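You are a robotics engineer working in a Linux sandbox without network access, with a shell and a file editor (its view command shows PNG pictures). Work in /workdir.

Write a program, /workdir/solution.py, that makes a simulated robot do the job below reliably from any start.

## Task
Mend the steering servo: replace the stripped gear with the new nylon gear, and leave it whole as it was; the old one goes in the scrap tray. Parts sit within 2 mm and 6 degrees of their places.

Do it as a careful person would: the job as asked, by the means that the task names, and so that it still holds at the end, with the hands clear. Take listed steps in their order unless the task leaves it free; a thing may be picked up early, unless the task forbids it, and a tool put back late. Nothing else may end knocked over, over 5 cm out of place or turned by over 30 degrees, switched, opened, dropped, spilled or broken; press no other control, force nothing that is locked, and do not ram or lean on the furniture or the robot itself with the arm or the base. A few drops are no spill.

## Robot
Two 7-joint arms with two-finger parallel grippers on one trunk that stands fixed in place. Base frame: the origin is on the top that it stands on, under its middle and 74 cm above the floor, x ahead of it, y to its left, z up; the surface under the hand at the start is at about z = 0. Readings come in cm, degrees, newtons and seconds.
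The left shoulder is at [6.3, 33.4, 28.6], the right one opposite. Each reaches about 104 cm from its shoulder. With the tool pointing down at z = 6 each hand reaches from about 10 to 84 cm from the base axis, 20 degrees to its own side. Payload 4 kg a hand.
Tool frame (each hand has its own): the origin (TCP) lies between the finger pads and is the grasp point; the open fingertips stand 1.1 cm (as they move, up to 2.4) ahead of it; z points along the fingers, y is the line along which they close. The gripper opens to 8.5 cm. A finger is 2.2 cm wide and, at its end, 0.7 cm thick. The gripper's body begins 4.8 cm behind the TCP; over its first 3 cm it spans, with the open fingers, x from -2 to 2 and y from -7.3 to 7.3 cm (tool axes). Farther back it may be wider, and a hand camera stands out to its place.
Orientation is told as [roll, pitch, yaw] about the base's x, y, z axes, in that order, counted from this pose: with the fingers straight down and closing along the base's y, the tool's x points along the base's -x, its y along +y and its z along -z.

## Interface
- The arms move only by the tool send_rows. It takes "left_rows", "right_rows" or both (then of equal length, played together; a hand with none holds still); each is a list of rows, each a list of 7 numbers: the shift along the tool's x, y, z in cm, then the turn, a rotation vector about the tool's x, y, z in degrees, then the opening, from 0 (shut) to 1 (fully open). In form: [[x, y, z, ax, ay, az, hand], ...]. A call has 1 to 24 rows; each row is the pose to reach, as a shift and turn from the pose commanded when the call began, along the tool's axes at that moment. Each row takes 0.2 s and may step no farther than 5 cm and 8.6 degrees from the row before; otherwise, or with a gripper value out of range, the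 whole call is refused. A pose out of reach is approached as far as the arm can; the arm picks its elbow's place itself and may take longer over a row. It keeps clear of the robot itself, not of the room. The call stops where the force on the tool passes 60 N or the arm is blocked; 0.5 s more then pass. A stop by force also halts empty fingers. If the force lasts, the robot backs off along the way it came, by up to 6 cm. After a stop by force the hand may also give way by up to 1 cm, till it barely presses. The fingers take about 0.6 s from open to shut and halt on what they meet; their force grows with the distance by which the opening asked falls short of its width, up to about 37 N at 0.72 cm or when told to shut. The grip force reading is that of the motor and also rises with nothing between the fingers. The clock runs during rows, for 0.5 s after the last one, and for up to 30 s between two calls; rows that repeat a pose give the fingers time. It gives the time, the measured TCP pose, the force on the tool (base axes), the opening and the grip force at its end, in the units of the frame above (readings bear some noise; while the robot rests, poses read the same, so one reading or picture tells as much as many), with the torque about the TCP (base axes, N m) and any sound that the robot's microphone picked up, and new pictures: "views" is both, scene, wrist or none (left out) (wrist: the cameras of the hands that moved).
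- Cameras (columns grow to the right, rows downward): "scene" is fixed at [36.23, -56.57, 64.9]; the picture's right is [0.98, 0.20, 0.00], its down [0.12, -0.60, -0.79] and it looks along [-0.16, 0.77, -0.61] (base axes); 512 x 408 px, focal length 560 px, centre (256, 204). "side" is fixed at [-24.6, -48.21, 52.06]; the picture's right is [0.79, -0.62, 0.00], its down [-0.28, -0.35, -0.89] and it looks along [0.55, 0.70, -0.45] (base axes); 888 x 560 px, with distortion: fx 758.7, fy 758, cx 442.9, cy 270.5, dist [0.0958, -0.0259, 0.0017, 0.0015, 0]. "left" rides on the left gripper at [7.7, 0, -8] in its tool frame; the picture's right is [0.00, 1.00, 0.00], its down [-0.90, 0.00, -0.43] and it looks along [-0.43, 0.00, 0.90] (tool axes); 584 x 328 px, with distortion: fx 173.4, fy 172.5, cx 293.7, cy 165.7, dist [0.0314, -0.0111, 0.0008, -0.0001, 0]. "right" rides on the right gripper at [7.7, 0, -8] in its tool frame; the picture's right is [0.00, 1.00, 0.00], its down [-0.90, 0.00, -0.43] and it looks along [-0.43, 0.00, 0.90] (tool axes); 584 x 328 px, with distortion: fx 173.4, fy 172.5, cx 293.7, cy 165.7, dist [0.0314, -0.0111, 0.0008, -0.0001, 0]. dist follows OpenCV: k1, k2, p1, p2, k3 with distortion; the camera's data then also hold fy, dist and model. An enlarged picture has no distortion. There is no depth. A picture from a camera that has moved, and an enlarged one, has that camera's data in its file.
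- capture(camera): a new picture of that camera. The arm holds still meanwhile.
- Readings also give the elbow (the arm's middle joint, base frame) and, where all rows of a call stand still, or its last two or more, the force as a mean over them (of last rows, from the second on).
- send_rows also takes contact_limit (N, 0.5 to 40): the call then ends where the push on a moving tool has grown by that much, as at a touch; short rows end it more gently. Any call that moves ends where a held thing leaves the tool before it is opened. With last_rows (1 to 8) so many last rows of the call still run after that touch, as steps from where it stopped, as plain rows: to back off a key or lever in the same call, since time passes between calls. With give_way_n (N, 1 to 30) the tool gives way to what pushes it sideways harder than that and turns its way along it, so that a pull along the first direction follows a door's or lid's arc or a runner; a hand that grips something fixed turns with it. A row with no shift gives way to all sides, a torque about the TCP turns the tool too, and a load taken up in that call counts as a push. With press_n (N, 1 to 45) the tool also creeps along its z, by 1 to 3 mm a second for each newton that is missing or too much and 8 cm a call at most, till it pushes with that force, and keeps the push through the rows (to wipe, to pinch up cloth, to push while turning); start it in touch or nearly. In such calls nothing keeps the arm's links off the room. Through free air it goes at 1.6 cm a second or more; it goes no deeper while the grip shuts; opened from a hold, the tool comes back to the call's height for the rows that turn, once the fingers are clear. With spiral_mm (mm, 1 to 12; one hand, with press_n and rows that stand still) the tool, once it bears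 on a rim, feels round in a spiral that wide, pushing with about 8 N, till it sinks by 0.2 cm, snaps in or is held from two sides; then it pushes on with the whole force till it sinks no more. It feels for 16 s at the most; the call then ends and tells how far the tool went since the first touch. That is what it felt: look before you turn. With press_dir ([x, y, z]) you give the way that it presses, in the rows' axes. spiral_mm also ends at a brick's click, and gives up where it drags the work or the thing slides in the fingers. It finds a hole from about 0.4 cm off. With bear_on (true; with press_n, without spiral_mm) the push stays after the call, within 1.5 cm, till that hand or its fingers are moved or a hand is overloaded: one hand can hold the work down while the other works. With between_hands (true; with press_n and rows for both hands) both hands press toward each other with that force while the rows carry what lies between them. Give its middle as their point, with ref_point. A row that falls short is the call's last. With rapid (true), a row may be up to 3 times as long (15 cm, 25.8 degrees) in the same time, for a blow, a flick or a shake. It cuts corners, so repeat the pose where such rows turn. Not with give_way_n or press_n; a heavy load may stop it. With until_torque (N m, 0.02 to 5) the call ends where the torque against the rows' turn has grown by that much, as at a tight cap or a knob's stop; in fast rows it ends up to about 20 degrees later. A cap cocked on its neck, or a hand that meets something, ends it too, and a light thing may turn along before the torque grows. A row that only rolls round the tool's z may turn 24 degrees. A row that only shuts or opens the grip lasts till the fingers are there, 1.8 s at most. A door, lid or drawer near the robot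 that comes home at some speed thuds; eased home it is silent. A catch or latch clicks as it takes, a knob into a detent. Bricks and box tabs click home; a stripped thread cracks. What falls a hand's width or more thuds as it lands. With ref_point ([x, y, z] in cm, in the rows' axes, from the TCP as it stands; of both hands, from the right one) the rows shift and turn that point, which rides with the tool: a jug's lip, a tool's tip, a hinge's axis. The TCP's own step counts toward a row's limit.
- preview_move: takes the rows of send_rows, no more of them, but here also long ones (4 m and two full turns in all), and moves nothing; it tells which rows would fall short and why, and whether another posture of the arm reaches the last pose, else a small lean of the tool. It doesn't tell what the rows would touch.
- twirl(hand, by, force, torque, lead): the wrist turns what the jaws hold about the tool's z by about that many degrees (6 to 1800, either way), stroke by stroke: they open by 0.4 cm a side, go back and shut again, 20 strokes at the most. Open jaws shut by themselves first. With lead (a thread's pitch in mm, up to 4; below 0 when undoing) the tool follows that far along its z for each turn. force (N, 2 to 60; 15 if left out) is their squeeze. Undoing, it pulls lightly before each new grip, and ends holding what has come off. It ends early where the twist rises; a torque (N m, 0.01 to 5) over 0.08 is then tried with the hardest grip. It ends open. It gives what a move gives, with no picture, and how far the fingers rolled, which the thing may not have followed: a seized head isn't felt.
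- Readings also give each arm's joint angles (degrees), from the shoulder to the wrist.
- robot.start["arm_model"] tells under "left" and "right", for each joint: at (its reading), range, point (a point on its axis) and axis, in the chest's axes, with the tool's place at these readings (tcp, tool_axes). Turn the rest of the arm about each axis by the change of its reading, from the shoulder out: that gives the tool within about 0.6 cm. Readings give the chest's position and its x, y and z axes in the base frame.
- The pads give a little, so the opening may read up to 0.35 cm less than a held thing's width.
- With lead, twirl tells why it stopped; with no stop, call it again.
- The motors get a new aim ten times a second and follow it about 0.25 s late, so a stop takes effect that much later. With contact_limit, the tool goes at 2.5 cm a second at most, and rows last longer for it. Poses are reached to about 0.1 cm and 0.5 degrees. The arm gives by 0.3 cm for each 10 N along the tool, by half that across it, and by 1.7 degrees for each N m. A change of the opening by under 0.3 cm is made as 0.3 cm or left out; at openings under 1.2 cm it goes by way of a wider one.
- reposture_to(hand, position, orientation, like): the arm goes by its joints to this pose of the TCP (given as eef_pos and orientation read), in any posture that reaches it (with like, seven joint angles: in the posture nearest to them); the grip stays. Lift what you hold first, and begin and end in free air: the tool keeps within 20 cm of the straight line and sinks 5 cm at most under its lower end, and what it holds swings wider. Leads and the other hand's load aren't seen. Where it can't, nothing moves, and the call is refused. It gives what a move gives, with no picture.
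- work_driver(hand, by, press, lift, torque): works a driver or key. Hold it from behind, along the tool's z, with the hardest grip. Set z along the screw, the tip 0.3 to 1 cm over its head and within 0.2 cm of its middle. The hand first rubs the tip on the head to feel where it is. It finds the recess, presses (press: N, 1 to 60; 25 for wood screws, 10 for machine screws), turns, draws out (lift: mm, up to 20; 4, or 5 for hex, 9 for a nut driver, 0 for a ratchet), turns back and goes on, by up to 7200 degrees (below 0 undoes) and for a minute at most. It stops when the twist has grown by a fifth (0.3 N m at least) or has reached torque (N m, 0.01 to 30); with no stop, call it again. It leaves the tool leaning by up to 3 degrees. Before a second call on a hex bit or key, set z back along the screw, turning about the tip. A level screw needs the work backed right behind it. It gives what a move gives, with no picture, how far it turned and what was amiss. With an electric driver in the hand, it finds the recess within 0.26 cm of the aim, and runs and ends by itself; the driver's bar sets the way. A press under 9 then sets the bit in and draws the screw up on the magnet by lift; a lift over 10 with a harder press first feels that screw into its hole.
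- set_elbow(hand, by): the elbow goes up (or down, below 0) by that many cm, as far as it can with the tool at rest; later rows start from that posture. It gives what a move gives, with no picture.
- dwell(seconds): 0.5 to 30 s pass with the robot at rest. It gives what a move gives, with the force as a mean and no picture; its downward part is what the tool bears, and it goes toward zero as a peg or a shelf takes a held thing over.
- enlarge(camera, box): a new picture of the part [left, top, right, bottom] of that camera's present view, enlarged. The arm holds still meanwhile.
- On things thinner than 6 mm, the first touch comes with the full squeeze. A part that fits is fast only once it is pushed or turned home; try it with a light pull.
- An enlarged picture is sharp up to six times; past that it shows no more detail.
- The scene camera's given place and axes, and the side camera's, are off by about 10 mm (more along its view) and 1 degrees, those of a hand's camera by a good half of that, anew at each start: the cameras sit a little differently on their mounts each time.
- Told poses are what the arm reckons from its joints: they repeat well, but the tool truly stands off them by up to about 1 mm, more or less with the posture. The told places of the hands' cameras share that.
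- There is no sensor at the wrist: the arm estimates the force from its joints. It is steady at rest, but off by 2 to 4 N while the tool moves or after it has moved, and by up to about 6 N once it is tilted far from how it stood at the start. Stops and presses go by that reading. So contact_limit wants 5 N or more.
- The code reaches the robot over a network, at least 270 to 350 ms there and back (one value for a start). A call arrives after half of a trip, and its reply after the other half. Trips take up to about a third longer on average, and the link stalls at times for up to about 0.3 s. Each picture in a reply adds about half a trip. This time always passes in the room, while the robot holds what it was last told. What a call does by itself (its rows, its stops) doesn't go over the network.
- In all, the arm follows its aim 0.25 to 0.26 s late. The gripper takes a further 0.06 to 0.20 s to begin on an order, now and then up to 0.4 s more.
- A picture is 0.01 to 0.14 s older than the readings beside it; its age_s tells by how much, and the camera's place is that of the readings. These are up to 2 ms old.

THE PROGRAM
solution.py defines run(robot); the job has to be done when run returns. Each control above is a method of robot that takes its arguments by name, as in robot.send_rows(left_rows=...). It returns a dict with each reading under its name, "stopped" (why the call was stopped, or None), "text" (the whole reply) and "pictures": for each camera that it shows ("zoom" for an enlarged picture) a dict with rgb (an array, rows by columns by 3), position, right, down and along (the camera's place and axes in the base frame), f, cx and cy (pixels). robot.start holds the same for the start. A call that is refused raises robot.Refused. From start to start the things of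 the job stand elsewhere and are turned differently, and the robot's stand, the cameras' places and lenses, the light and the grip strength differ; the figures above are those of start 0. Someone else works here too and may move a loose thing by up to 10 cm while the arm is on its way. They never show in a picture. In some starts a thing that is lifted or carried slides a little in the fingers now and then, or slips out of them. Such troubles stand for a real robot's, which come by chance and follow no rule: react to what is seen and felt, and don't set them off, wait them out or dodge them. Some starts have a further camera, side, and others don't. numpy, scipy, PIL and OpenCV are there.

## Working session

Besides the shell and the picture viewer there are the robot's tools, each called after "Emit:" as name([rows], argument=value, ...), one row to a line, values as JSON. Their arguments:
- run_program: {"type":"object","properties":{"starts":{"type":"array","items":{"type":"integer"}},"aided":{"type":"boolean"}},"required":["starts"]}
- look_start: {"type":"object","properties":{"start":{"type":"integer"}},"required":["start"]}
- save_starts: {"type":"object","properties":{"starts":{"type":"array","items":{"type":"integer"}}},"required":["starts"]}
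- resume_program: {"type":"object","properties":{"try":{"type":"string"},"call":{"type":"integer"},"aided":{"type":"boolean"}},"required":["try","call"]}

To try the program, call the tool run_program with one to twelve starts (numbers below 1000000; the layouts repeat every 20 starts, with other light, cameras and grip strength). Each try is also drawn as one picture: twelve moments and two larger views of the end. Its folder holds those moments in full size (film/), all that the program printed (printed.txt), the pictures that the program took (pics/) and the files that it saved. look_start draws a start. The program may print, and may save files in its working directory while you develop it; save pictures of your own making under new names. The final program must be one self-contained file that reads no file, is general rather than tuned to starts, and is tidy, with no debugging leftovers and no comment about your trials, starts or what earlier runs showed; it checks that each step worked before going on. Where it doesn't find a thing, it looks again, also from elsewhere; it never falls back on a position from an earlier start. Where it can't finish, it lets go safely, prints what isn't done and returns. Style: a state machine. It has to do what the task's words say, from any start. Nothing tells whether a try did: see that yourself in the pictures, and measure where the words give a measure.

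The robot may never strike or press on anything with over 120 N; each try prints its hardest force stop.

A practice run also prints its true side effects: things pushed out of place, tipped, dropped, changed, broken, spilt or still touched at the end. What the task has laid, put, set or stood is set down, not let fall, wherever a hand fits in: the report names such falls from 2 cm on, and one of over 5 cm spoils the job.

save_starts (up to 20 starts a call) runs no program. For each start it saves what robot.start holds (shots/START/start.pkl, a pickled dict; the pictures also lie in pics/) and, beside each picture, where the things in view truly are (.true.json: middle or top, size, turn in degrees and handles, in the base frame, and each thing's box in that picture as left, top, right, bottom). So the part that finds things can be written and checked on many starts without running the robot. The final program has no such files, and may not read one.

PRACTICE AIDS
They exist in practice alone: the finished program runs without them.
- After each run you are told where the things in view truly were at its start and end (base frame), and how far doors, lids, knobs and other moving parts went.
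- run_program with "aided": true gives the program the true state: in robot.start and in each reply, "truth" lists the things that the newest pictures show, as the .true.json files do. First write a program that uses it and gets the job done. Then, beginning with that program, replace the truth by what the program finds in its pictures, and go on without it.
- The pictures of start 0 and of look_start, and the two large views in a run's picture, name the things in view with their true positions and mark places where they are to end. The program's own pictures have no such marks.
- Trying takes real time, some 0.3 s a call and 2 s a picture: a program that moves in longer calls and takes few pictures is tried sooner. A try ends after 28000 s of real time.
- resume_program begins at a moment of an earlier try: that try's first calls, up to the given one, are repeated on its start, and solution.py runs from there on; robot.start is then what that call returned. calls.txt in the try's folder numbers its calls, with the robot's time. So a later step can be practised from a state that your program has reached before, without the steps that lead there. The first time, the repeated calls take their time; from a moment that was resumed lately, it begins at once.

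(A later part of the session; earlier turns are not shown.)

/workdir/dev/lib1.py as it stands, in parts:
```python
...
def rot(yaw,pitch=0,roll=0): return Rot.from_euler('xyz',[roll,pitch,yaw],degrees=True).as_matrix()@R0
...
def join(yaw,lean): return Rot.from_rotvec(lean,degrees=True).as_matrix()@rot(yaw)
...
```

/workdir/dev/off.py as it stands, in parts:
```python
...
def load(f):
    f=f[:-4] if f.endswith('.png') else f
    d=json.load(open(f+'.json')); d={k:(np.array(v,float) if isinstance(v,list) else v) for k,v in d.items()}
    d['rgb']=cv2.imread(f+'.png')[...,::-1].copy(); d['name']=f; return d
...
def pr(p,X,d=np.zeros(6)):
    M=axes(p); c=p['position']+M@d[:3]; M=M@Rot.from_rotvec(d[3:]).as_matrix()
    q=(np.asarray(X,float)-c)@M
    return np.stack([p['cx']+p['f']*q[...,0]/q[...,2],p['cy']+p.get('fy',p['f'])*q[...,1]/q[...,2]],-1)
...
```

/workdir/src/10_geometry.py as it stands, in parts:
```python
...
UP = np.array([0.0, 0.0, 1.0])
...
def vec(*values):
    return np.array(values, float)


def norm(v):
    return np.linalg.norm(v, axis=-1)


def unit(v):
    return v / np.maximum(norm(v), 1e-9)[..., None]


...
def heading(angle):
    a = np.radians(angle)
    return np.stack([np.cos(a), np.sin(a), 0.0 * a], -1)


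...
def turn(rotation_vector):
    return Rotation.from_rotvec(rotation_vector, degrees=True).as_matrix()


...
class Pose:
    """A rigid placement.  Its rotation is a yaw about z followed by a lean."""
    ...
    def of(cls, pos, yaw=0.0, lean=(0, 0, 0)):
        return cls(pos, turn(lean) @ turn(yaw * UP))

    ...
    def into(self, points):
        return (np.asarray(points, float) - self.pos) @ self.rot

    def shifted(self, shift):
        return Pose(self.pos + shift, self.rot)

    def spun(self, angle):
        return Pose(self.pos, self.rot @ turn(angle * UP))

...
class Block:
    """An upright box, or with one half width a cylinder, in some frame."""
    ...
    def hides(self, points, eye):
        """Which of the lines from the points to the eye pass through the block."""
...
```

View /workdir/dev/a.png

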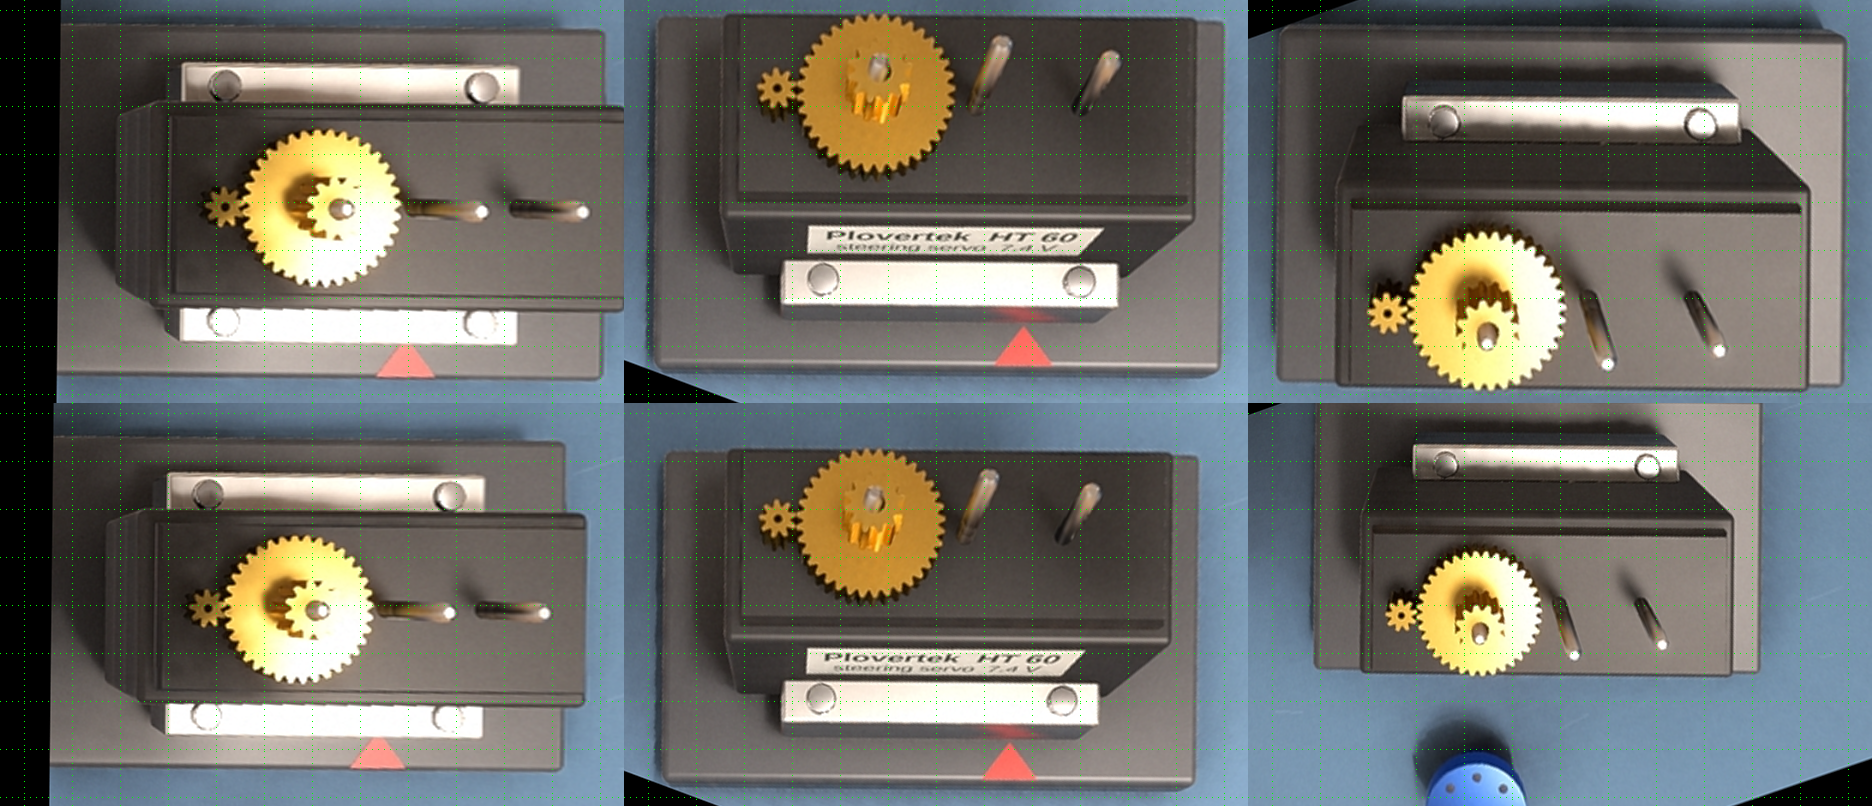

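```bash
cd /workdir/src; cat > 20_shapes.py <<'EOF'
class Shape:
    """The edges of a part as sample points, and the blocks that make up its body.

    A sample has a point, a direction, the normals of the two faces that meet
    there, and a radius if the edge is rounded and shows only as a silhouette.
    """

    def __init__(self, *blocks):
        self.blocks = list(blocks)
        self.samples = np.zeros((0, 13))

    def edge(self, points, direction, face_a, face_b, radius=0.0):
        columns = np.broadcast_arrays(points, direction, face_a, face_b)
        rows = np.hstack([*columns, np.full((len(points), 1), radius)])
        self.samples = np.vstack([self.samples, rows])
        return self

    def ring(self, radius, z, centre=(0, 0), facing=1, count=48):
        out = heading((np.arange(count) + 0.5) * 360 / count)
        return self.edge(vec(*centre, z) + radius * out, np.cross(UP, out), facing * UP, out)

    def line(self, start, end, face_a, face_b, radius=0.0, step=0.25):
        start, end = vec(*start), vec(*end)
        count = max(1, int(norm(end - start) / step + 0.5))
        share = (np.arange(count) + 0.5) / count
        return self.edge(start + share[:, None] * (end - start), unit(end - start),
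                         face_a, face_b, radius)

    def rod(self, radius, low, high, centre=(0, 0), step=0.1):
        for side in (1, -1):
            ends = [(*centre, low), (*centre, high)][::side]
            self.line(*ends, np.zeros(3), np.zeros(3), radius, step)
        return self

    def teeth(self, count, root, tip, z, facing=1, widths=(0.25, 0.25), phase=0.0, centre=(0, 0)):
        """The outline of a toothed face; of an under side only the tips show."""
        land, gap = widths[0] / 2, widths[1] / 2
        share = vec(gap - 0.5, -land, land, 0.5 - gap, 0.5 + gap)
        angles = (np.arange(count)[:, None] + share) * 360 / count + phase
        corners = heading(angles) * vec(root, tip, tip, root, root)[:, None] + vec(*centre, z)
        for k in range(4) if facing > 0 else (1,):
            along = unit(corners[:, k + 1] - corners[:, k])
            self.edge((corners[:, k] + corners[:, k + 1]) / 2, along, facing * UP,
                      np.cross(along, UP))
        return self

    def box(self, half, low, high, radius, centre=(0, 0), step=0.25, foot=True):
        """A box with rounded edges."""
        middle = vec(*centre, 0)
        reach = vec(*half, 0) - radius * vec(1, 1, 0)
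        for angle in range(0, 360, 90):
            out, along = heading(angle), heading(angle + 90.0)
            start, end = middle + reach * (out - along), middle + reach * (out + along)
            top, bottom = (high - radius) * UP, (low + radius) * UP
            self.line(start + top, end + top, UP, out, radius, step)
            if foot:
                self.line(start + bottom, end + bottom, -UP, out, radius, step)
                self.line(end + bottom, end + top, out, along, radius, step)
        return self

    def seen(self, pose, view, cover=()):
        """The visible samples: their points and directions in the part's frame."""
        point, direction, face_a, face_b = (self.samples[:, k:k + 3] for k in (0, 3, 6, 9))
        radius = self.samples[:, 12]
        eye = pose.into(view.pose.pos)
        ray = unit(eye - point)
        front_a, front_b = (ray * face_a).sum(1) > 0.02, (ray * face_b).sum(1) > 0.02
        rod = norm(face_a) == 0
        shows = np.where(radius > 0, (front_a != front_b) | rod, front_a | front_b)
        across = unit(np.cross(direction, ray))
        side = np.where((across * (face_a + face_b)).sum(1) < 0, -1.0, 1.0)
        point = point + (radius * side)[:, None] * across
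        index = np.flatnonzero(shows)
        point, direction, ray = point[index], direction[index], ray[index]
        world = pose.out(point)
        keep = view.contains(world)
        for block in self.blocks:
            keep &= ~block.hides(point + 0.06 * ray, eye)
        for frame, blocks in (*cover, *view.cover):
            near, far = frame.into(world), frame.into(view.pose.pos)
            for block in blocks:
                keep &= ~block.hides(near, far)
        return point[keep], direction[keep], index[keep]


EOF
cat > 30_vision.py <<'EOF'
# ---------------------------------------------------------------------------
# Vision
# ---------------------------------------------------------------------------


class View:
    """An undistorted picture with its camera's pose and what blocks its sight."""

    def __init__(self, picture, mount=Pose(), cover=()):
        u, _, vt = np.linalg.svd(np.stack([picture[k] for k in ("right", "down", "along")], 1))
        self.told = Pose(picture["position"], u @ vt)
        self.pose = self.told @ mount
        self.rgb = picture["rgb"]
        self.f = picture["f"]
        self.centre = vec(picture["cx"], picture["cy"]) - 0.5
        self.size = vec(*self.rgb.shape[1::-1])
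        self.cover = cover
        self.gradient_cache = {}

    def project(self, points, pose=None):
        q = (pose or self.pose).into(points)
        return self.centre + self.f * q[..., :2] / np.maximum(q[..., 2:], 0.1)

    def contains(self, points):
        pixels = self.project(points)
        return ((pixels > 3) & (pixels < self.size - 4)).all(-1)

    def ray(self, pixels):
        q = (np.asarray(pixels, float) - self.centre) / self.f
        return np.concatenate([q, np.ones_like(q[..., :1])], -1) @ self.pose.rot.T

    def ground(self, pixels, z):
        ray = self.ray(pixels)
        return self.pose.pos + ray * ((z - self.pose.pos[2]) / ray[..., 2:])

    def scale(self, point):
        """Pixels for each cm at the point."""
        return self.f / max(self.pose.into(point)[2], 1.0)

    def normals(self, points, directions):
        pixels = self.project(points)
        along = unit(self.project(points + 0.01 * directions) - pixels)
        return pixels, along[:, ::-1] * vec(1, -1)

    def gradients(self, blur):
        """Colour gradients along the columns and the rows, scaled to a step's height."""
        blur = round(max(blur, 0.9) * 4) / 4
        if blur not in self.gradient_cache:
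            image = cv2.GaussianBlur(np.log(self.rgb.astype(np.float32) + 40), (0, 0), blur)
            self.gradient_cache[blur] = [
                cv2.Scharr(image, -1, dx, 1 - dx, scale=2.5 * (blur + 0.4) / 32) for dx in (1, 0)]
        return self.gradient_cache[blur]

    def edge_field(self, blur):
        """Edge directions as doubled angles, of length near 1 on any clear edge."""
        gx, gy = self.gradients(blur)
        xx, yy, xy = (gx * gx).sum(2), (gy * gy).sum(2), (gx * gy).sum(2)
        energy = xx + yy
        level = energy + 0.5 * cv2.GaussianBlur(energy, (0, 0), 2.5 * blur) + FAINT_EDGE ** 2
        return np.dstack([(xx - yy) / level, 2 * xy / level])

    def colours(self, points):
        """Hue (degrees), saturation and value at the points."""
        pixels = self.project(points).astype(np.float32).reshape(-1, 1, 2)
        rgb = cv2.remap(self.rgb, pixels, None, cv2.INTER_LINEAR)
        return cv2.cvtColor(rgb.astype(np.float32) / 255, cv2.COLOR_RGB2HSV)[:, 0]


FAINT_EDGE = 0.07


def doubled(normals):
    return np.stack([normals[:, 0] ** 2 - normals[:, 1] ** 2, 2 * normals[:, 0] * normals[:, 1]], 1)


def scan(shape, view, guesses, radius, grain, cover=()):
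    """Slides each guessed pose over the picture; gives (score, pose), best first."""
    scale = view.scale(guesses[0].pos)
    stride = max(1, int(grain * scale))
    steps = int(radius * scale / stride) + 1
    field = view.edge_field(grain * scale)[::stride, ::stride]
    field = np.pad(field, ((steps, steps + 1), (steps, steps + 1), (0, 0)))
    windows = np.lib.stride_tricks.sliding_window_view(field, (2 * steps + 1,) * 2, (0, 1))
    results = []
    for guess in guesses:
        points, directions, _ = shape.seen(guess, view, cover)
        if len(points) < 12:
            continue
        pixels, normals = view.normals(guess.out(points), directions @ guess.rot.T)
        column, row = np.round(pixels / stride).astype(int).T
        scores = np.tensordot(doubled(normals).astype(np.float32), windows[row, column], 2)
        best = np.unravel_index(scores.argmax(), scores.shape)
        middle = guess.out(points.mean(0))
        moved = view.ground(view.project(middle) + stride * (vec(*best[::-1]) - steps), middle[2])
        results.append((scores[best] / (len(points) + 10), guess.shifted(moved - middle)))
    return sorted(results, key=lambda result: -result[0])


class Match:
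    """For each visible sample of a shape, the edge found nearest to it in a view."""

    def __init__(self, shape, pose, view, reach, blur, cover=()):
        self.view = view
        points, directions, index = shape.seen(pose, view, cover)
        self.visible = len(points)
        self.points, self.index = points, index
        self.normals = self.pixels = np.zeros((0, 2))
        if not len(points):
            return
        pixels, normals = view.normals(pose.out(points), directions @ pose.rot.T)
        scale = view.scale(pose.pos)
        reach = max(reach * scale, 1.5)
        offsets = np.linspace(-reach - 1, reach + 1, 2 * int(min(reach, 12)) + 7)
        probes = (pixels[:, None] + offsets[:, None] * normals[:, None]).astype(np.float32)
        gx, gy = (cv2.remap(g, probes, None, cv2.INTER_LINEAR) for g in view.gradients(blur * scale))
        nx, ny = normals[:, 0, None, None], normals[:, 1, None, None]
        across, along = norm(gx * nx + gy * ny), norm(gx * ny - gy * nx)
        before, peak, after = across[:, :-2], across[:, 1:-1], across[:, 2:]
        good = (peak > before) & (peak >= after) & (peak > FAINT_EDGE) & (along[:, 1:-1] < 0.6 * peak)
        merit = good * peak ** 0.5 * np.exp(-(offsets[1:-1] / reach) ** 2)
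        rows = np.flatnonzero(good.any(1))
        best = merit.argmax(1)[rows]
        a, b, c = before[rows, best], peak[rows, best], after[rows, best]
        shift = offsets[1 + best] + (offsets[1] - offsets[0]) * (a - c) / (2 * (a - 2 * b + c))
        self.points, self.index, self.normals = points[rows], index[rows], normals[rows]
        self.pixels = pixels[rows] + shift[:, None] * self.normals

    def errors(self, pose, camera=None):
        offsets = self.view.project(pose.out(self.points), camera) - self.pixels
        return (offsets * self.normals).sum(1)


def nudged(pose, change):
    return Pose(pose.pos + change[:3], turn(change[3:]) @ pose.rot)


def refine(shape, views, pose, slack, stages, cover=()):
    """Pulls the shape's edges onto those in the views; gives the share that fit, and the pose.

    slack is how far the height (cm) and the lean (degrees) may stray from the guess;
    each stage is the reach of the edge search and the blur, both in cm.
    """
    weight = 1 / vec(5, 5, slack[0], slack[1], slack[1], 20)
    change = np.zeros(6)
    for reach, blur in stages:
        matches = [Match(shape, nudged(pose, change), view, reach, blur, cover) for view in views]
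        spread = max(0.3 * reach * views[0].scale(pose.pos), 0.5)

        def errors(x):
            moved = nudged(pose, x)
            return np.concatenate([match.errors(moved) for match in matches]) / spread

        for _ in range(4):
            error = errors(change)
            slope = np.stack([(errors(change + d) - error) / 1e-3 for d in 1e-3 * np.eye(6)], 1)
            trust = 0.15 / (1 + error ** 2) ** 2
            change -= np.linalg.solve(slope.T @ (trust[:, None] * slope) + np.diag(weight ** 2),
                                      slope.T @ (trust * error) + weight ** 2 * change)
    fitting = (np.abs(errors(change)) < 2).sum()
    return fitting / (sum(match.visible for match in matches) + 10), nudged(pose, change)


EOF
cd ../dev; cat > dims.py <<'EOF'
import sys; from off import load
exec(''.join(open('../src/'+f).read() for f in ('10_geometry.py','20_shapes.py','30_vision.py')))
MOUNT=Pose([0.434,-0.384,0.392],turn([0.02,0.34,0.53]))
def V(f,m=MOUNT): return View(load('../runs/'+f+'_zoom'),m)
def draw(shape,pose,view,k=1.0,cover=(),reach=0.03,crop=None):
    im=cv2.resize(view.rgb,None,fx=k,fy=k,interpolation=cv2.INTER_CUBIC)
    p,d,idx=shape.seen(pose,view,cover); m=Match(shape,pose,view,reach,0,cover)
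    ok=set(m.index[np.abs(m.errors(pose))<1.2]) if len(m.index) else set()
    if len(p):
      px,n=view.normals(pose.out(p),d@pose.rot.T)
      for q,nn,i in zip(px,n,idx):
        q=(q+.5)*k-.5; t=vec(nn[1],-nn[0])*1.5
        cv2.line(im,tuple(((q-t)*16).astype(int)),tuple(((q+t)*16).astype(int)),(0,255,0) if i in ok else (255,0,255),1,cv2.LINE_AA,4)
    return im
def fitdims(make,P,free,sets,stages=(0.1,0.06,0.04,0.03,0.03),zfree=True):
    "sets: list of (pose, views); each view gets its own small xyz offset"
    P=dict(P); poses=[p for p,v in sets]
    for reach in stages:
        sh=make(P)
        ms=[[Match(sh,p,v,reach,0) for v in vs] for p,(_,vs) in zip(poses,sets)]
        def res(x):
            Q=dict(P); Q.update({k:P[k]+x[i] for i,k in enumerate(free)}); s=make(Q); o=[]; j=len(free)
            for p,mm in zip(poses,ms):
                q=nudged(p,np.r_[x[j:j+3],0,0,x[j+3]]); 
                if not zfree: o.append([x[j+2]*1e4])
                j+=4
                for m in mm:
                    t=Shape(); t.samples=s.samples[m.index].copy()
                    pt,di,fa,fb=(t.samples[:,k:k+3] for k in (0,3,6,9)); ray=unit(q.into(m.view.pose.pos)-pt); ac=unit(np.cross(di,ray))
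                    m.points=pt+(t.samples[:,12]*np.where((ac*(fa+fb)).sum(1)<0,-1.,1.))[:,None]*ac
                    o.append(m.errors(q.shifted(x[j:j+3]))); o.append(x[j:j+3]/0.004); j+=3
            return np.concatenate(o+[x[:len(free)]/0.3])
        n=len(free)+sum(4+3*len(mm) for mm in ms)
        s=least_squares(res,np.zeros(n),loss='cauchy',f_scale=max(0.6,reach*15))
        for i,k in enumerate(free): P[k]+=s.x[i]
        j=len(free)
        for i,mm in enumerate(ms):
            poses[i]=nudged(poses[i],np.r_[s.x[j:j+3],0,0,s.x[j+3]]); j+=4+3*len(mm)
    print({k:round(float(v),3) for k,v in P.items()}); print('median err',np.median(np.abs(s.fun)).round(2),[(p.pos.round(3).tolist(),round(float(p.yaw),1)) for p in poses])
    return P,poses
def best_spin(shape,views,pose,angles):
    sc=[]
    for a in angles:
        q=pose.spun(a); ms=[Match(shape,q,v,0.02,0) for v in views]; sc.append(sum(len(m.index) for m in ms))
    return pose.spun(angles[int(np.argmax(sc))])
def show(ims,cols=3,f='a.png'):
    H=max(i.shape[0] for i in ims); W=max(i.shape[1] for i in ims)
    ims=[np.pad(i,((0,H-i.shape[0]),(0,W-i.shape[1]),(0,0))) for i in ims]
    while len(ims)%cols: ims.append(np.zeros_like(ims[0]))
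    cv2.imwrite(f,np.vstack([np.hstack(ims[k:k+cols]) for k in range(0,len(ims),cols)])[...,::-1])
EOF
cat > d1.py <<'EOF'
from dims import *
def gear(P):
    s=Shape(Block(P['root']-.02,P['z0'],P['z1']),Block(P['proot'],P['z1'],P['z2']))
    s.teeth(36,P['root'],P['tip'],P['z1'],1,(P['w0'],P['w1'])).teeth(36,P['root'],P['tip'],P['z0'],-1,(P['w0'],P['w1']))
    s.teeth(12,P['proot'],P['ptip'],P['z2'],1,(P['pw0'],P['pw1']),P['ph']*10).ring(P['bore'],P['z2'],count=20)
    return s
vs=[V('005_start2/pics/%d'%k) for k in (105,109,112)]
P=dict(root=1.12,tip=1.22,z0=.5,z1=.95,z2=1.6,w0=.25,w1=.2,proot=.39,ptip=.49,pw0=.25,pw1=.25,ph=0,bore=.165)
pose=best_spin(gear(P),vs,Pose.of([30.356,4.792,1.1],139),np.arange(-15,15,.5))
P,(pose,)=fitdims(gear,P,[k for k in P if k!='z2'],[(pose,vs)],(0.05,0.04,0.03,0.03,0.02))
ims=[draw(gear(P),pose,v,2.2)[100:700,300:900] for v in vs[:2]]
def out(P):
    s=Shape(Block(P['root']-.02,P['z0'],P['z1']),Block(P['r1']-.02,P['z1'],P['z2']),Block(P['r2']-.02,P['z2'],P['z3']-.02))
    s.teeth(36,P['root'],P['tip'],P['z1'],1,(P['w0'],P['w1'])).teeth(36,P['root'],P['tip'],P['z0'],-1,(P['w0'],P['w1']))
    s.rod(P['r1'],1.65,2.25).rod(P['r2'],2.5,3.1).ring(P['r1'],P['z2'],count=24).ring(P['r3'],P['z3'],count=20).ring(P['r2'],P['z3']-P['ch'],count=24)
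    return s
Q=dict(root=P['root'],tip=P['tip'],z0=1.08,z1=1.53,w0=P['w0'],w1=P['w1'],r1=.42,z2=2.3,r2=.31,r3=.22,z3=3.25,ch=.08)
vs=[V('006_start2/pics/%03d'%k) for k in (39,42,46)]; v2=[V('007_start2/pics/088')]
pose=best_spin(out(Q),vs,Pose.of([38.546,13.317,5.47],-133),np.arange(-5,5,.5))
p2=best_spin(out(Q),v2,Pose.of([26.21,3.94,1.67],-131),np.arange(-5,5,.5))
Q,(pose,p2)=fitdims(out,Q,[k for k in Q if k!='z3'],[(pose,vs),(p2,v2)],(0.06,0.05,0.04,0.03,0.02))
ims+=[draw(out(Q),pose,v,2.2)[100:700,300:900] for v in vs[:1]]+[draw(out(Q),p2,v2[0],2.2)[100:700,300:900]]
show(ims,2)
EOF
python3 d1.py
```

```text
{'root': 1.15, 'tip': 1.256, 'z0': 0.467, 'z1': 0.943, 'z2': 1.6, 'w0': 0.271, 'w1': 0.182, 'proot': 0.388, 'ptip': 0.494, 'pw0': 0.28, 'pw1': 0.231, 'ph': -0.256, 'bore': 0.165}
median err 0.11 [([30.367, 4.789, 1.074], 152.0)]
{'root': 1.156, 'tip': 1.261, 'z0': 1.032, 'z1': 1.529, 'w0': 0.267, 'w1': 0.185, 'r1': 0.467, 'z2': 2.324, 'r2': 0.379, 'r3': 0.292, 'z3': 3.25, 'ch': 0.097}
median err 0.17 [([38.528, 13.306, 5.487], -129.1), ([26.218, 3.91, 1.647], -127.9)]
```

View /workdir/dev/a.png

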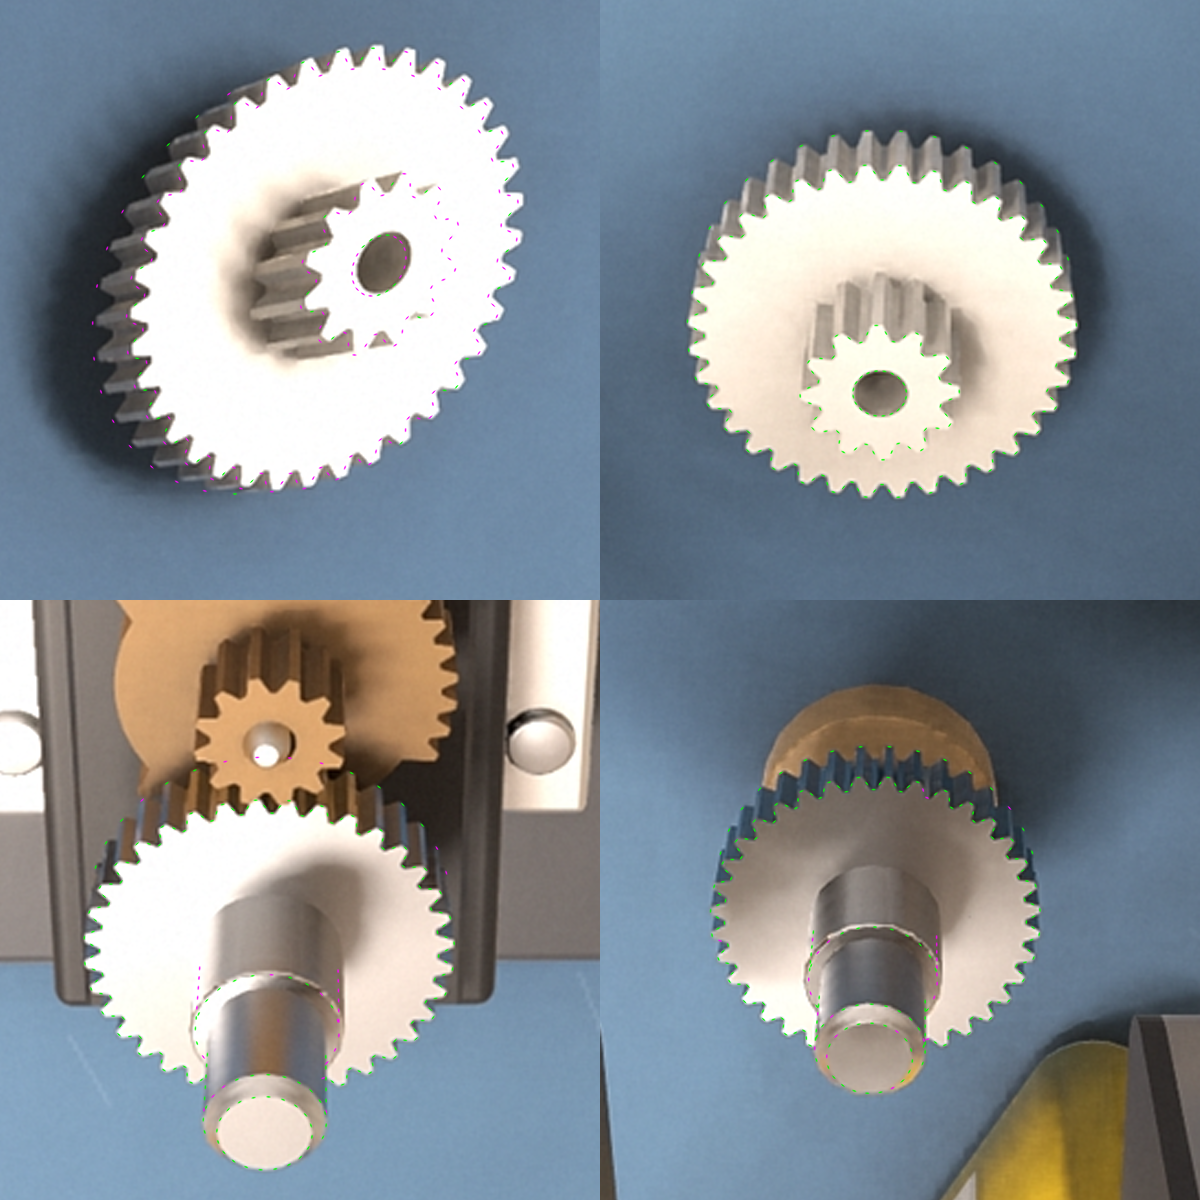

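```bash
cd /workdir; ls; ls src dev runs; cat src/10_geometry.py src/20_shapes.py src/30_vision.py
```

```text
dev
pics
runs
shots
solution.py
src
start0
dev:
a.png
c1.py
c2.py
c3.py
c4.py
c5.py
d1.py
dims.py
lib0.py
lib1.py
m0.png
m12.png
m18.png
m6.png
mont.py
off.py
t1.py
t2.py
t3.py
t4.py
t5.py
t6.py

runs:
002_start14
003_start0
004_start0
005_start2
006_start2
007_start2
008_start2

src:
10_geometry.py
20_shapes.py
30_vision.py
import cv2
import numpy as np
from scipy.optimize import least_squares
from scipy.spatial.transform import Rotation

# ---------------------------------------------------------------------------
# Geometry (cm and degrees, base frame)
# ---------------------------------------------------------------------------

UP = np.array([0.0, 0.0, 1.0])
POINTING_DOWN = np.diag([-1.0, 1.0, -1.0])


def vec(*values):
    return np.array(values, float)


def norm(v):
    return np.linalg.norm(v, axis=-1)


def unit(v):
    return v / np.maximum(norm(v), 1e-9)[..., None]


def wrap(angle, period=360.0):
    return (angle + period / 2) % period - period / 2


def heading(angle):
    a = np.radians(angle)
    return np.stack([np.cos(a), np.sin(a), 0.0 * a], -1)


def bearing(v):
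    return np.degrees(np.arctan2(v[1], v[0]))


def turn(rotation_vector):
    return Rotation.from_rotvec(rotation_vector, degrees=True).as_matrix()


def turn_vector(matrix):
    return Rotation.from_matrix(matrix).as_rotvec(degrees=True)


def at_height(point, z):
    return vec(point[0], point[1], z)


class Pose:
    """A rigid placement.  Its rotation is a yaw about z followed by a lean."""

    def __init__(self, pos=(0, 0, 0), rot=None):
        self.pos = np.array(pos, float)
        self.rot = np.eye(3) if rot is None else rot

    @classmethod
    def of(cls, pos, yaw=0.0, lean=(0, 0, 0)):
        return cls(pos, turn(lean) @ turn(yaw * UP))

    def __matmul__(self, other):
        return Pose(self.out(other.pos), self.rot @ other.rot)

    def inverse(self):
        return Pose(-self.pos @ self.rot, self.rot.T)

    def out(self, points):
        return np.asarray(points, float) @ self.rot.T + self.pos

    def into(self, points):
        return (np.asarray(points, float) - self.pos) @ self.rot

    def shifted(self, shift):
        return Pose(self.pos + shift, self.rot)

    def spun(self, angle):
        return Pose(self.pos, self.rot @ turn(angle * UP))

    @property
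    def axis(self):
        return self.rot[:, 2]

    @property
    def tilt(self):
        return np.degrees(np.arccos(np.clip(self.axis[2], -1, 1)))

    @property
    def lean(self):
        hinge = np.cross(UP, self.axis)
        return (unit(hinge) if norm(hinge) > 1e-8 else vec(1, 0, 0)) * self.tilt

    @property
    def yaw(self):
        return bearing((turn(-self.lean) @ self.rot)[:, 0])


class Block:
    """An upright box, or with one half width a cylinder, in some frame."""

    def __init__(self, half, low, high, centre=(0, 0)):
        self.round = np.isscalar(half)
        self.half = vec(*np.broadcast_to(half, 2), (high - low) / 2)
        self.centre = vec(*centre, (high + low) / 2)

    def distance(self, points):
        q = np.abs(points - self.centre)
        if self.round:
            q = np.stack([norm(q[..., :2]), q[..., 2]], -1) - self.half[1:]
        else:
            q = q - self.half
        return norm(np.maximum(q, 0)) + np.minimum(q.max(-1), 0)

    def hides(self, points, eye):
        """Which of the lines from the points to the eye pass through the block."""
        start, way = points - self.centre, eye - points
        way = np.where(np.abs(way) < 1e-9, 1e-9, way)
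        a, b = (-self.half - start) / way, (self.half - start) / way
        enter = np.maximum(np.minimum(a, b).max(-1), 0)
        leave = np.minimum(np.maximum(a, b).min(-1), 1)
        hit = enter < leave
        if self.round:
            s, w = start[:, :2], way[:, :2]
            nearest = np.minimum(np.maximum(-(s * w).sum(-1) / (w * w).sum(-1), enter), leave)
            hit &= norm(s + nearest[:, None] * w) < self.half[0]
        return hit


class Shape:
    """The edges of a part as sample points, and the blocks that make up its body.

    A sample has a point, a direction, the normals of the two faces that meet
    there, and a radius if the edge is rounded and shows only as a silhouette.
    """

    def __init__(self, *blocks):
        self.blocks = list(blocks)
        self.samples = np.zeros((0, 13))

    def edge(self, points, direction, face_a, face_b, radius=0.0):
        columns = np.broadcast_arrays(points, direction, face_a, face_b)
        rows = np.hstack([*columns, np.full((len(points), 1), radius)])
        self.samples = np.vstack([self.samples, rows])
        return self

    def ring(self, radius, z, centre=(0, 0), facing=1, count=48):
        out = heading((np.arange(count) + 0.5) * 360 / count)
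        return self.edge(vec(*centre, z) + radius * out, np.cross(UP, out), facing * UP, out)

    def line(self, start, end, face_a, face_b, radius=0.0, step=0.25):
        start, end = vec(*start), vec(*end)
        count = max(1, int(norm(end - start) / step + 0.5))
        share = (np.arange(count) + 0.5) / count
        return self.edge(start + share[:, None] * (end - start), unit(end - start),
                         face_a, face_b, radius)

    def rod(self, radius, low, high, centre=(0, 0), step=0.1):
        for side in (1, -1):
            ends = [(*centre, low), (*centre, high)][::side]
            self.line(*ends, np.zeros(3), np.zeros(3), radius, step)
        return self

    def teeth(self, count, root, tip, z, facing=1, widths=(0.25, 0.25), phase=0.0, centre=(0, 0)):
        """The outline of a toothed face; of an under side only the tips show."""
        land, gap = widths[0] / 2, widths[1] / 2
        share = vec(gap - 0.5, -land, land, 0.5 - gap, 0.5 + gap)
        angles = (np.arange(count)[:, None] + share) * 360 / count + phase
        corners = heading(angles) * vec(root, tip, tip, root, root)[:, None] + vec(*centre, z)
        for k in range(4) if facing > 0 else (1,):
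            along = unit(corners[:, k + 1] - corners[:, k])
            self.edge((corners[:, k] + corners[:, k + 1]) / 2, along, facing * UP,
                      np.cross(along, UP))
        return self

    def box(self, half, low, high, radius, centre=(0, 0), step=0.25, foot=True):
        """A box with rounded edges."""
        middle = vec(*centre, 0)
        reach = vec(*half, 0) - radius * vec(1, 1, 0)
        for angle in range(0, 360, 90):
            out, along = heading(angle), heading(angle + 90.0)
            start, end = middle + reach * (out - along), middle + reach * (out + along)
            top, bottom = (high - radius) * UP, (low + radius) * UP
            self.line(start + top, end + top, UP, out, radius, step)
            if foot:
                self.line(start + bottom, end + bottom, -UP, out, radius, step)
                self.line(end + bottom, end + top, out, along, radius, step)
        return self

    def seen(self, pose, view, cover=()):
        """The visible samples: their points and directions in the part's frame."""
        point, direction, face_a, face_b = (self.samples[:, k:k + 3] for k in (0, 3, 6, 9))
        radius = self.samples[:, 12]
        eye = pose.into(view.pose.pos)
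        ray = unit(eye - point)
        front_a, front_b = (ray * face_a).sum(1) > 0.02, (ray * face_b).sum(1) > 0.02
        rod = norm(face_a) == 0
        shows = np.where(radius > 0, (front_a != front_b) | rod, front_a | front_b)
        across = unit(np.cross(direction, ray))
        side = np.where((across * (face_a + face_b)).sum(1) < 0, -1.0, 1.0)
        point = point + (radius * side)[:, None] * across
        index = np.flatnonzero(shows)
        point, direction, ray = point[index], direction[index], ray[index]
        world = pose.out(point)
        keep = view.contains(world)
        for block in self.blocks:
            keep &= ~block.hides(point + 0.06 * ray, eye)
        for frame, blocks in (*cover, *view.cover):
            near, far = frame.into(world), frame.into(view.pose.pos)
            for block in blocks:
                keep &= ~block.hides(near, far)
        return point[keep], direction[keep], index[keep]


# ---------------------------------------------------------------------------
# Vision
# ---------------------------------------------------------------------------


class View:
    """An undistorted picture with its camera's pose and what blocks its sight."""

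    def __init__(self, picture, mount=Pose(), cover=()):
        u, _, vt = np.linalg.svd(np.stack([picture[k] for k in ("right", "down", "along")], 1))
        self.told = Pose(picture["position"], u @ vt)
        self.pose = self.told @ mount
        self.rgb = picture["rgb"]
        self.f = picture["f"]
        self.centre = vec(picture["cx"], picture["cy"]) - 0.5
        self.size = vec(*self.rgb.shape[1::-1])
        self.cover = cover
        self.gradient_cache = {}

    def project(self, points, pose=None):
        q = (pose or self.pose).into(points)
        return self.centre + self.f * q[..., :2] / np.maximum(q[..., 2:], 0.1)

    def contains(self, points):
        pixels = self.project(points)
        return ((pixels > 3) & (pixels < self.size - 4)).all(-1)

    def ray(self, pixels):
        q = (np.asarray(pixels, float) - self.centre) / self.f
        return np.concatenate([q, np.ones_like(q[..., :1])], -1) @ self.pose.rot.T

    def ground(self, pixels, z):
        ray = self.ray(pixels)
        return self.pose.pos + ray * ((z - self.pose.pos[2]) / ray[..., 2:])

    def scale(self, point):
        """Pixels for each cm at the point."""
        return self.f / max(self.pose.into(point)[2], 1.0)

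    def normals(self, points, directions):
        pixels = self.project(points)
        along = unit(self.project(points + 0.01 * directions) - pixels)
        return pixels, along[:, ::-1] * vec(1, -1)

    def gradients(self, blur):
        """Colour gradients along the columns and the rows, scaled to a step's height."""
        blur = round(max(blur, 0.9) * 4) / 4
        if blur not in self.gradient_cache:
            image = cv2.GaussianBlur(np.log(self.rgb.astype(np.float32) + 40), (0, 0), blur)
            self.gradient_cache[blur] = [
                cv2.Scharr(image, -1, dx, 1 - dx, scale=2.5 * (blur + 0.4) / 32) for dx in (1, 0)]
        return self.gradient_cache[blur]

    def edge_field(self, blur):
        """Edge directions as doubled angles, of length near 1 on any clear edge."""
        gx, gy = self.gradients(blur)
        xx, yy, xy = (gx * gx).sum(2), (gy * gy).sum(2), (gx * gy).sum(2)
        energy = xx + yy
        level = energy + 0.5 * cv2.GaussianBlur(energy, (0, 0), 2.5 * blur) + FAINT_EDGE ** 2
        return np.dstack([(xx - yy) / level, 2 * xy / level])

    def colours(self, points):
        """Hue (degrees), saturation and value at the points."""
        pixels = self.project(points).astype(np.float32).reshape(-1, 1, 2)
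        rgb = cv2.remap(self.rgb, pixels, None, cv2.INTER_LINEAR)
        return cv2.cvtColor(rgb.astype(np.float32) / 255, cv2.COLOR_RGB2HSV)[:, 0]


FAINT_EDGE = 0.07


def doubled(normals):
    return np.stack([normals[:, 0] ** 2 - normals[:, 1] ** 2, 2 * normals[:, 0] * normals[:, 1]], 1)


def scan(shape, view, guesses, radius, grain, cover=()):
    """Slides each guessed pose over the picture; gives (score, pose), best first."""
    scale = view.scale(guesses[0].pos)
    stride = max(1, int(grain * scale))
    steps = int(radius * scale / stride) + 1
    field = view.edge_field(grain * scale)[::stride, ::stride]
    field = np.pad(field, ((steps, steps + 1), (steps, steps + 1), (0, 0)))
    windows = np.lib.stride_tricks.sliding_window_view(field, (2 * steps + 1,) * 2, (0, 1))
    results = []
    for guess in guesses:
        points, directions, _ = shape.seen(guess, view, cover)
        if len(points) < 12:
            continue
        pixels, normals = view.normals(guess.out(points), directions @ guess.rot.T)
        column, row = np.round(pixels / stride).astype(int).T
        scores = np.tensordot(doubled(normals).astype(np.float32), windows[row, column], 2)
        best = np.unravel_index(scores.argmax(), scores.shape)
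        middle = guess.out(points.mean(0))
        moved = view.ground(view.project(middle) + stride * (vec(*best[::-1]) - steps), middle[2])
        results.append((scores[best] / (len(points) + 10), guess.shifted(moved - middle)))
    return sorted(results, key=lambda result: -result[0])


class Match:
    """For each visible sample of a shape, the edge found nearest to it in a view."""

    def __init__(self, shape, pose, view, reach, blur, cover=()):
        self.view = view
        points, directions, index = shape.seen(pose, view, cover)
        self.visible = len(points)
        self.points, self.index = points, index
        self.normals = self.pixels = np.zeros((0, 2))
        if not len(points):
            return
        pixels, normals = view.normals(pose.out(points), directions @ pose.rot.T)
        scale = view.scale(pose.pos)
        reach = max(reach * scale, 1.5)
        offsets = np.linspace(-reach - 1, reach + 1, 2 * int(min(reach, 12)) + 7)
        probes = (pixels[:, None] + offsets[:, None] * normals[:, None]).astype(np.float32)
        gx, gy = (cv2.remap(g, probes, None, cv2.INTER_LINEAR) for g in view.gradients(blur * scale))
        nx, ny = normals[:, 0, None, None], normals[:, 1, None, None]
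        across, along = norm(gx * nx + gy * ny), norm(gx * ny - gy * nx)
        before, peak, after = across[:, :-2], across[:, 1:-1], across[:, 2:]
        good = (peak > before) & (peak >= after) & (peak > FAINT_EDGE) & (along[:, 1:-1] < 0.6 * peak)
        merit = good * peak ** 0.5 * np.exp(-(offsets[1:-1] / reach) ** 2)
        rows = np.flatnonzero(good.any(1))
        best = merit.argmax(1)[rows]
        a, b, c = before[rows, best], peak[rows, best], after[rows, best]
        shift = offsets[1 + best] + (offsets[1] - offsets[0]) * (a - c) / (2 * (a - 2 * b + c))
        self.points, self.index, self.normals = points[rows], index[rows], normals[rows]
        self.pixels = pixels[rows] + shift[:, None] * self.normals

    def errors(self, pose, camera=None):
        offsets = self.view.project(pose.out(self.points), camera) - self.pixels
        return (offsets * self.normals).sum(1)


def nudged(pose, change):
    return Pose(pose.pos + change[:3], turn(change[3:]) @ pose.rot)


def refine(shape, views, pose, slack, stages, cover=()):
    """Pulls the shape's edges onto those in the views; gives the share that fit, and the pose.

    slack is how far the height (cm) and the lean (degrees) may stray from the guess;
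    each stage is the reach of the edge search and the blur, both in cm.
    """
    weight = 1 / vec(5, 5, slack[0], slack[1], slack[1], 20)
    change = np.zeros(6)
    for reach, blur in stages:
        matches = [Match(shape, nudged(pose, change), view, reach, blur, cover) for view in views]
        spread = max(0.3 * reach * views[0].scale(pose.pos), 0.5)

        def errors(x):
            moved = nudged(pose, x)
            return np.concatenate([match.errors(moved) for match in matches]) / spread

        for _ in range(4):
            error = errors(change)
            slope = np.stack([(errors(change + d) - error) / 1e-3 for d in 1e-3 * np.eye(6)], 1)
            trust = 0.15 / (1 + error ** 2) ** 2
            change -= np.linalg.solve(slope.T @ (trust[:, None] * slope) + np.diag(weight ** 2),
                                      slope.T @ (trust * error) + weight ** 2 * change)
    fitting = (np.abs(errors(change)) < 2).sum()
    return fitting / (sum(match.visible for match in matches) + 10), nudged(pose, change)
```

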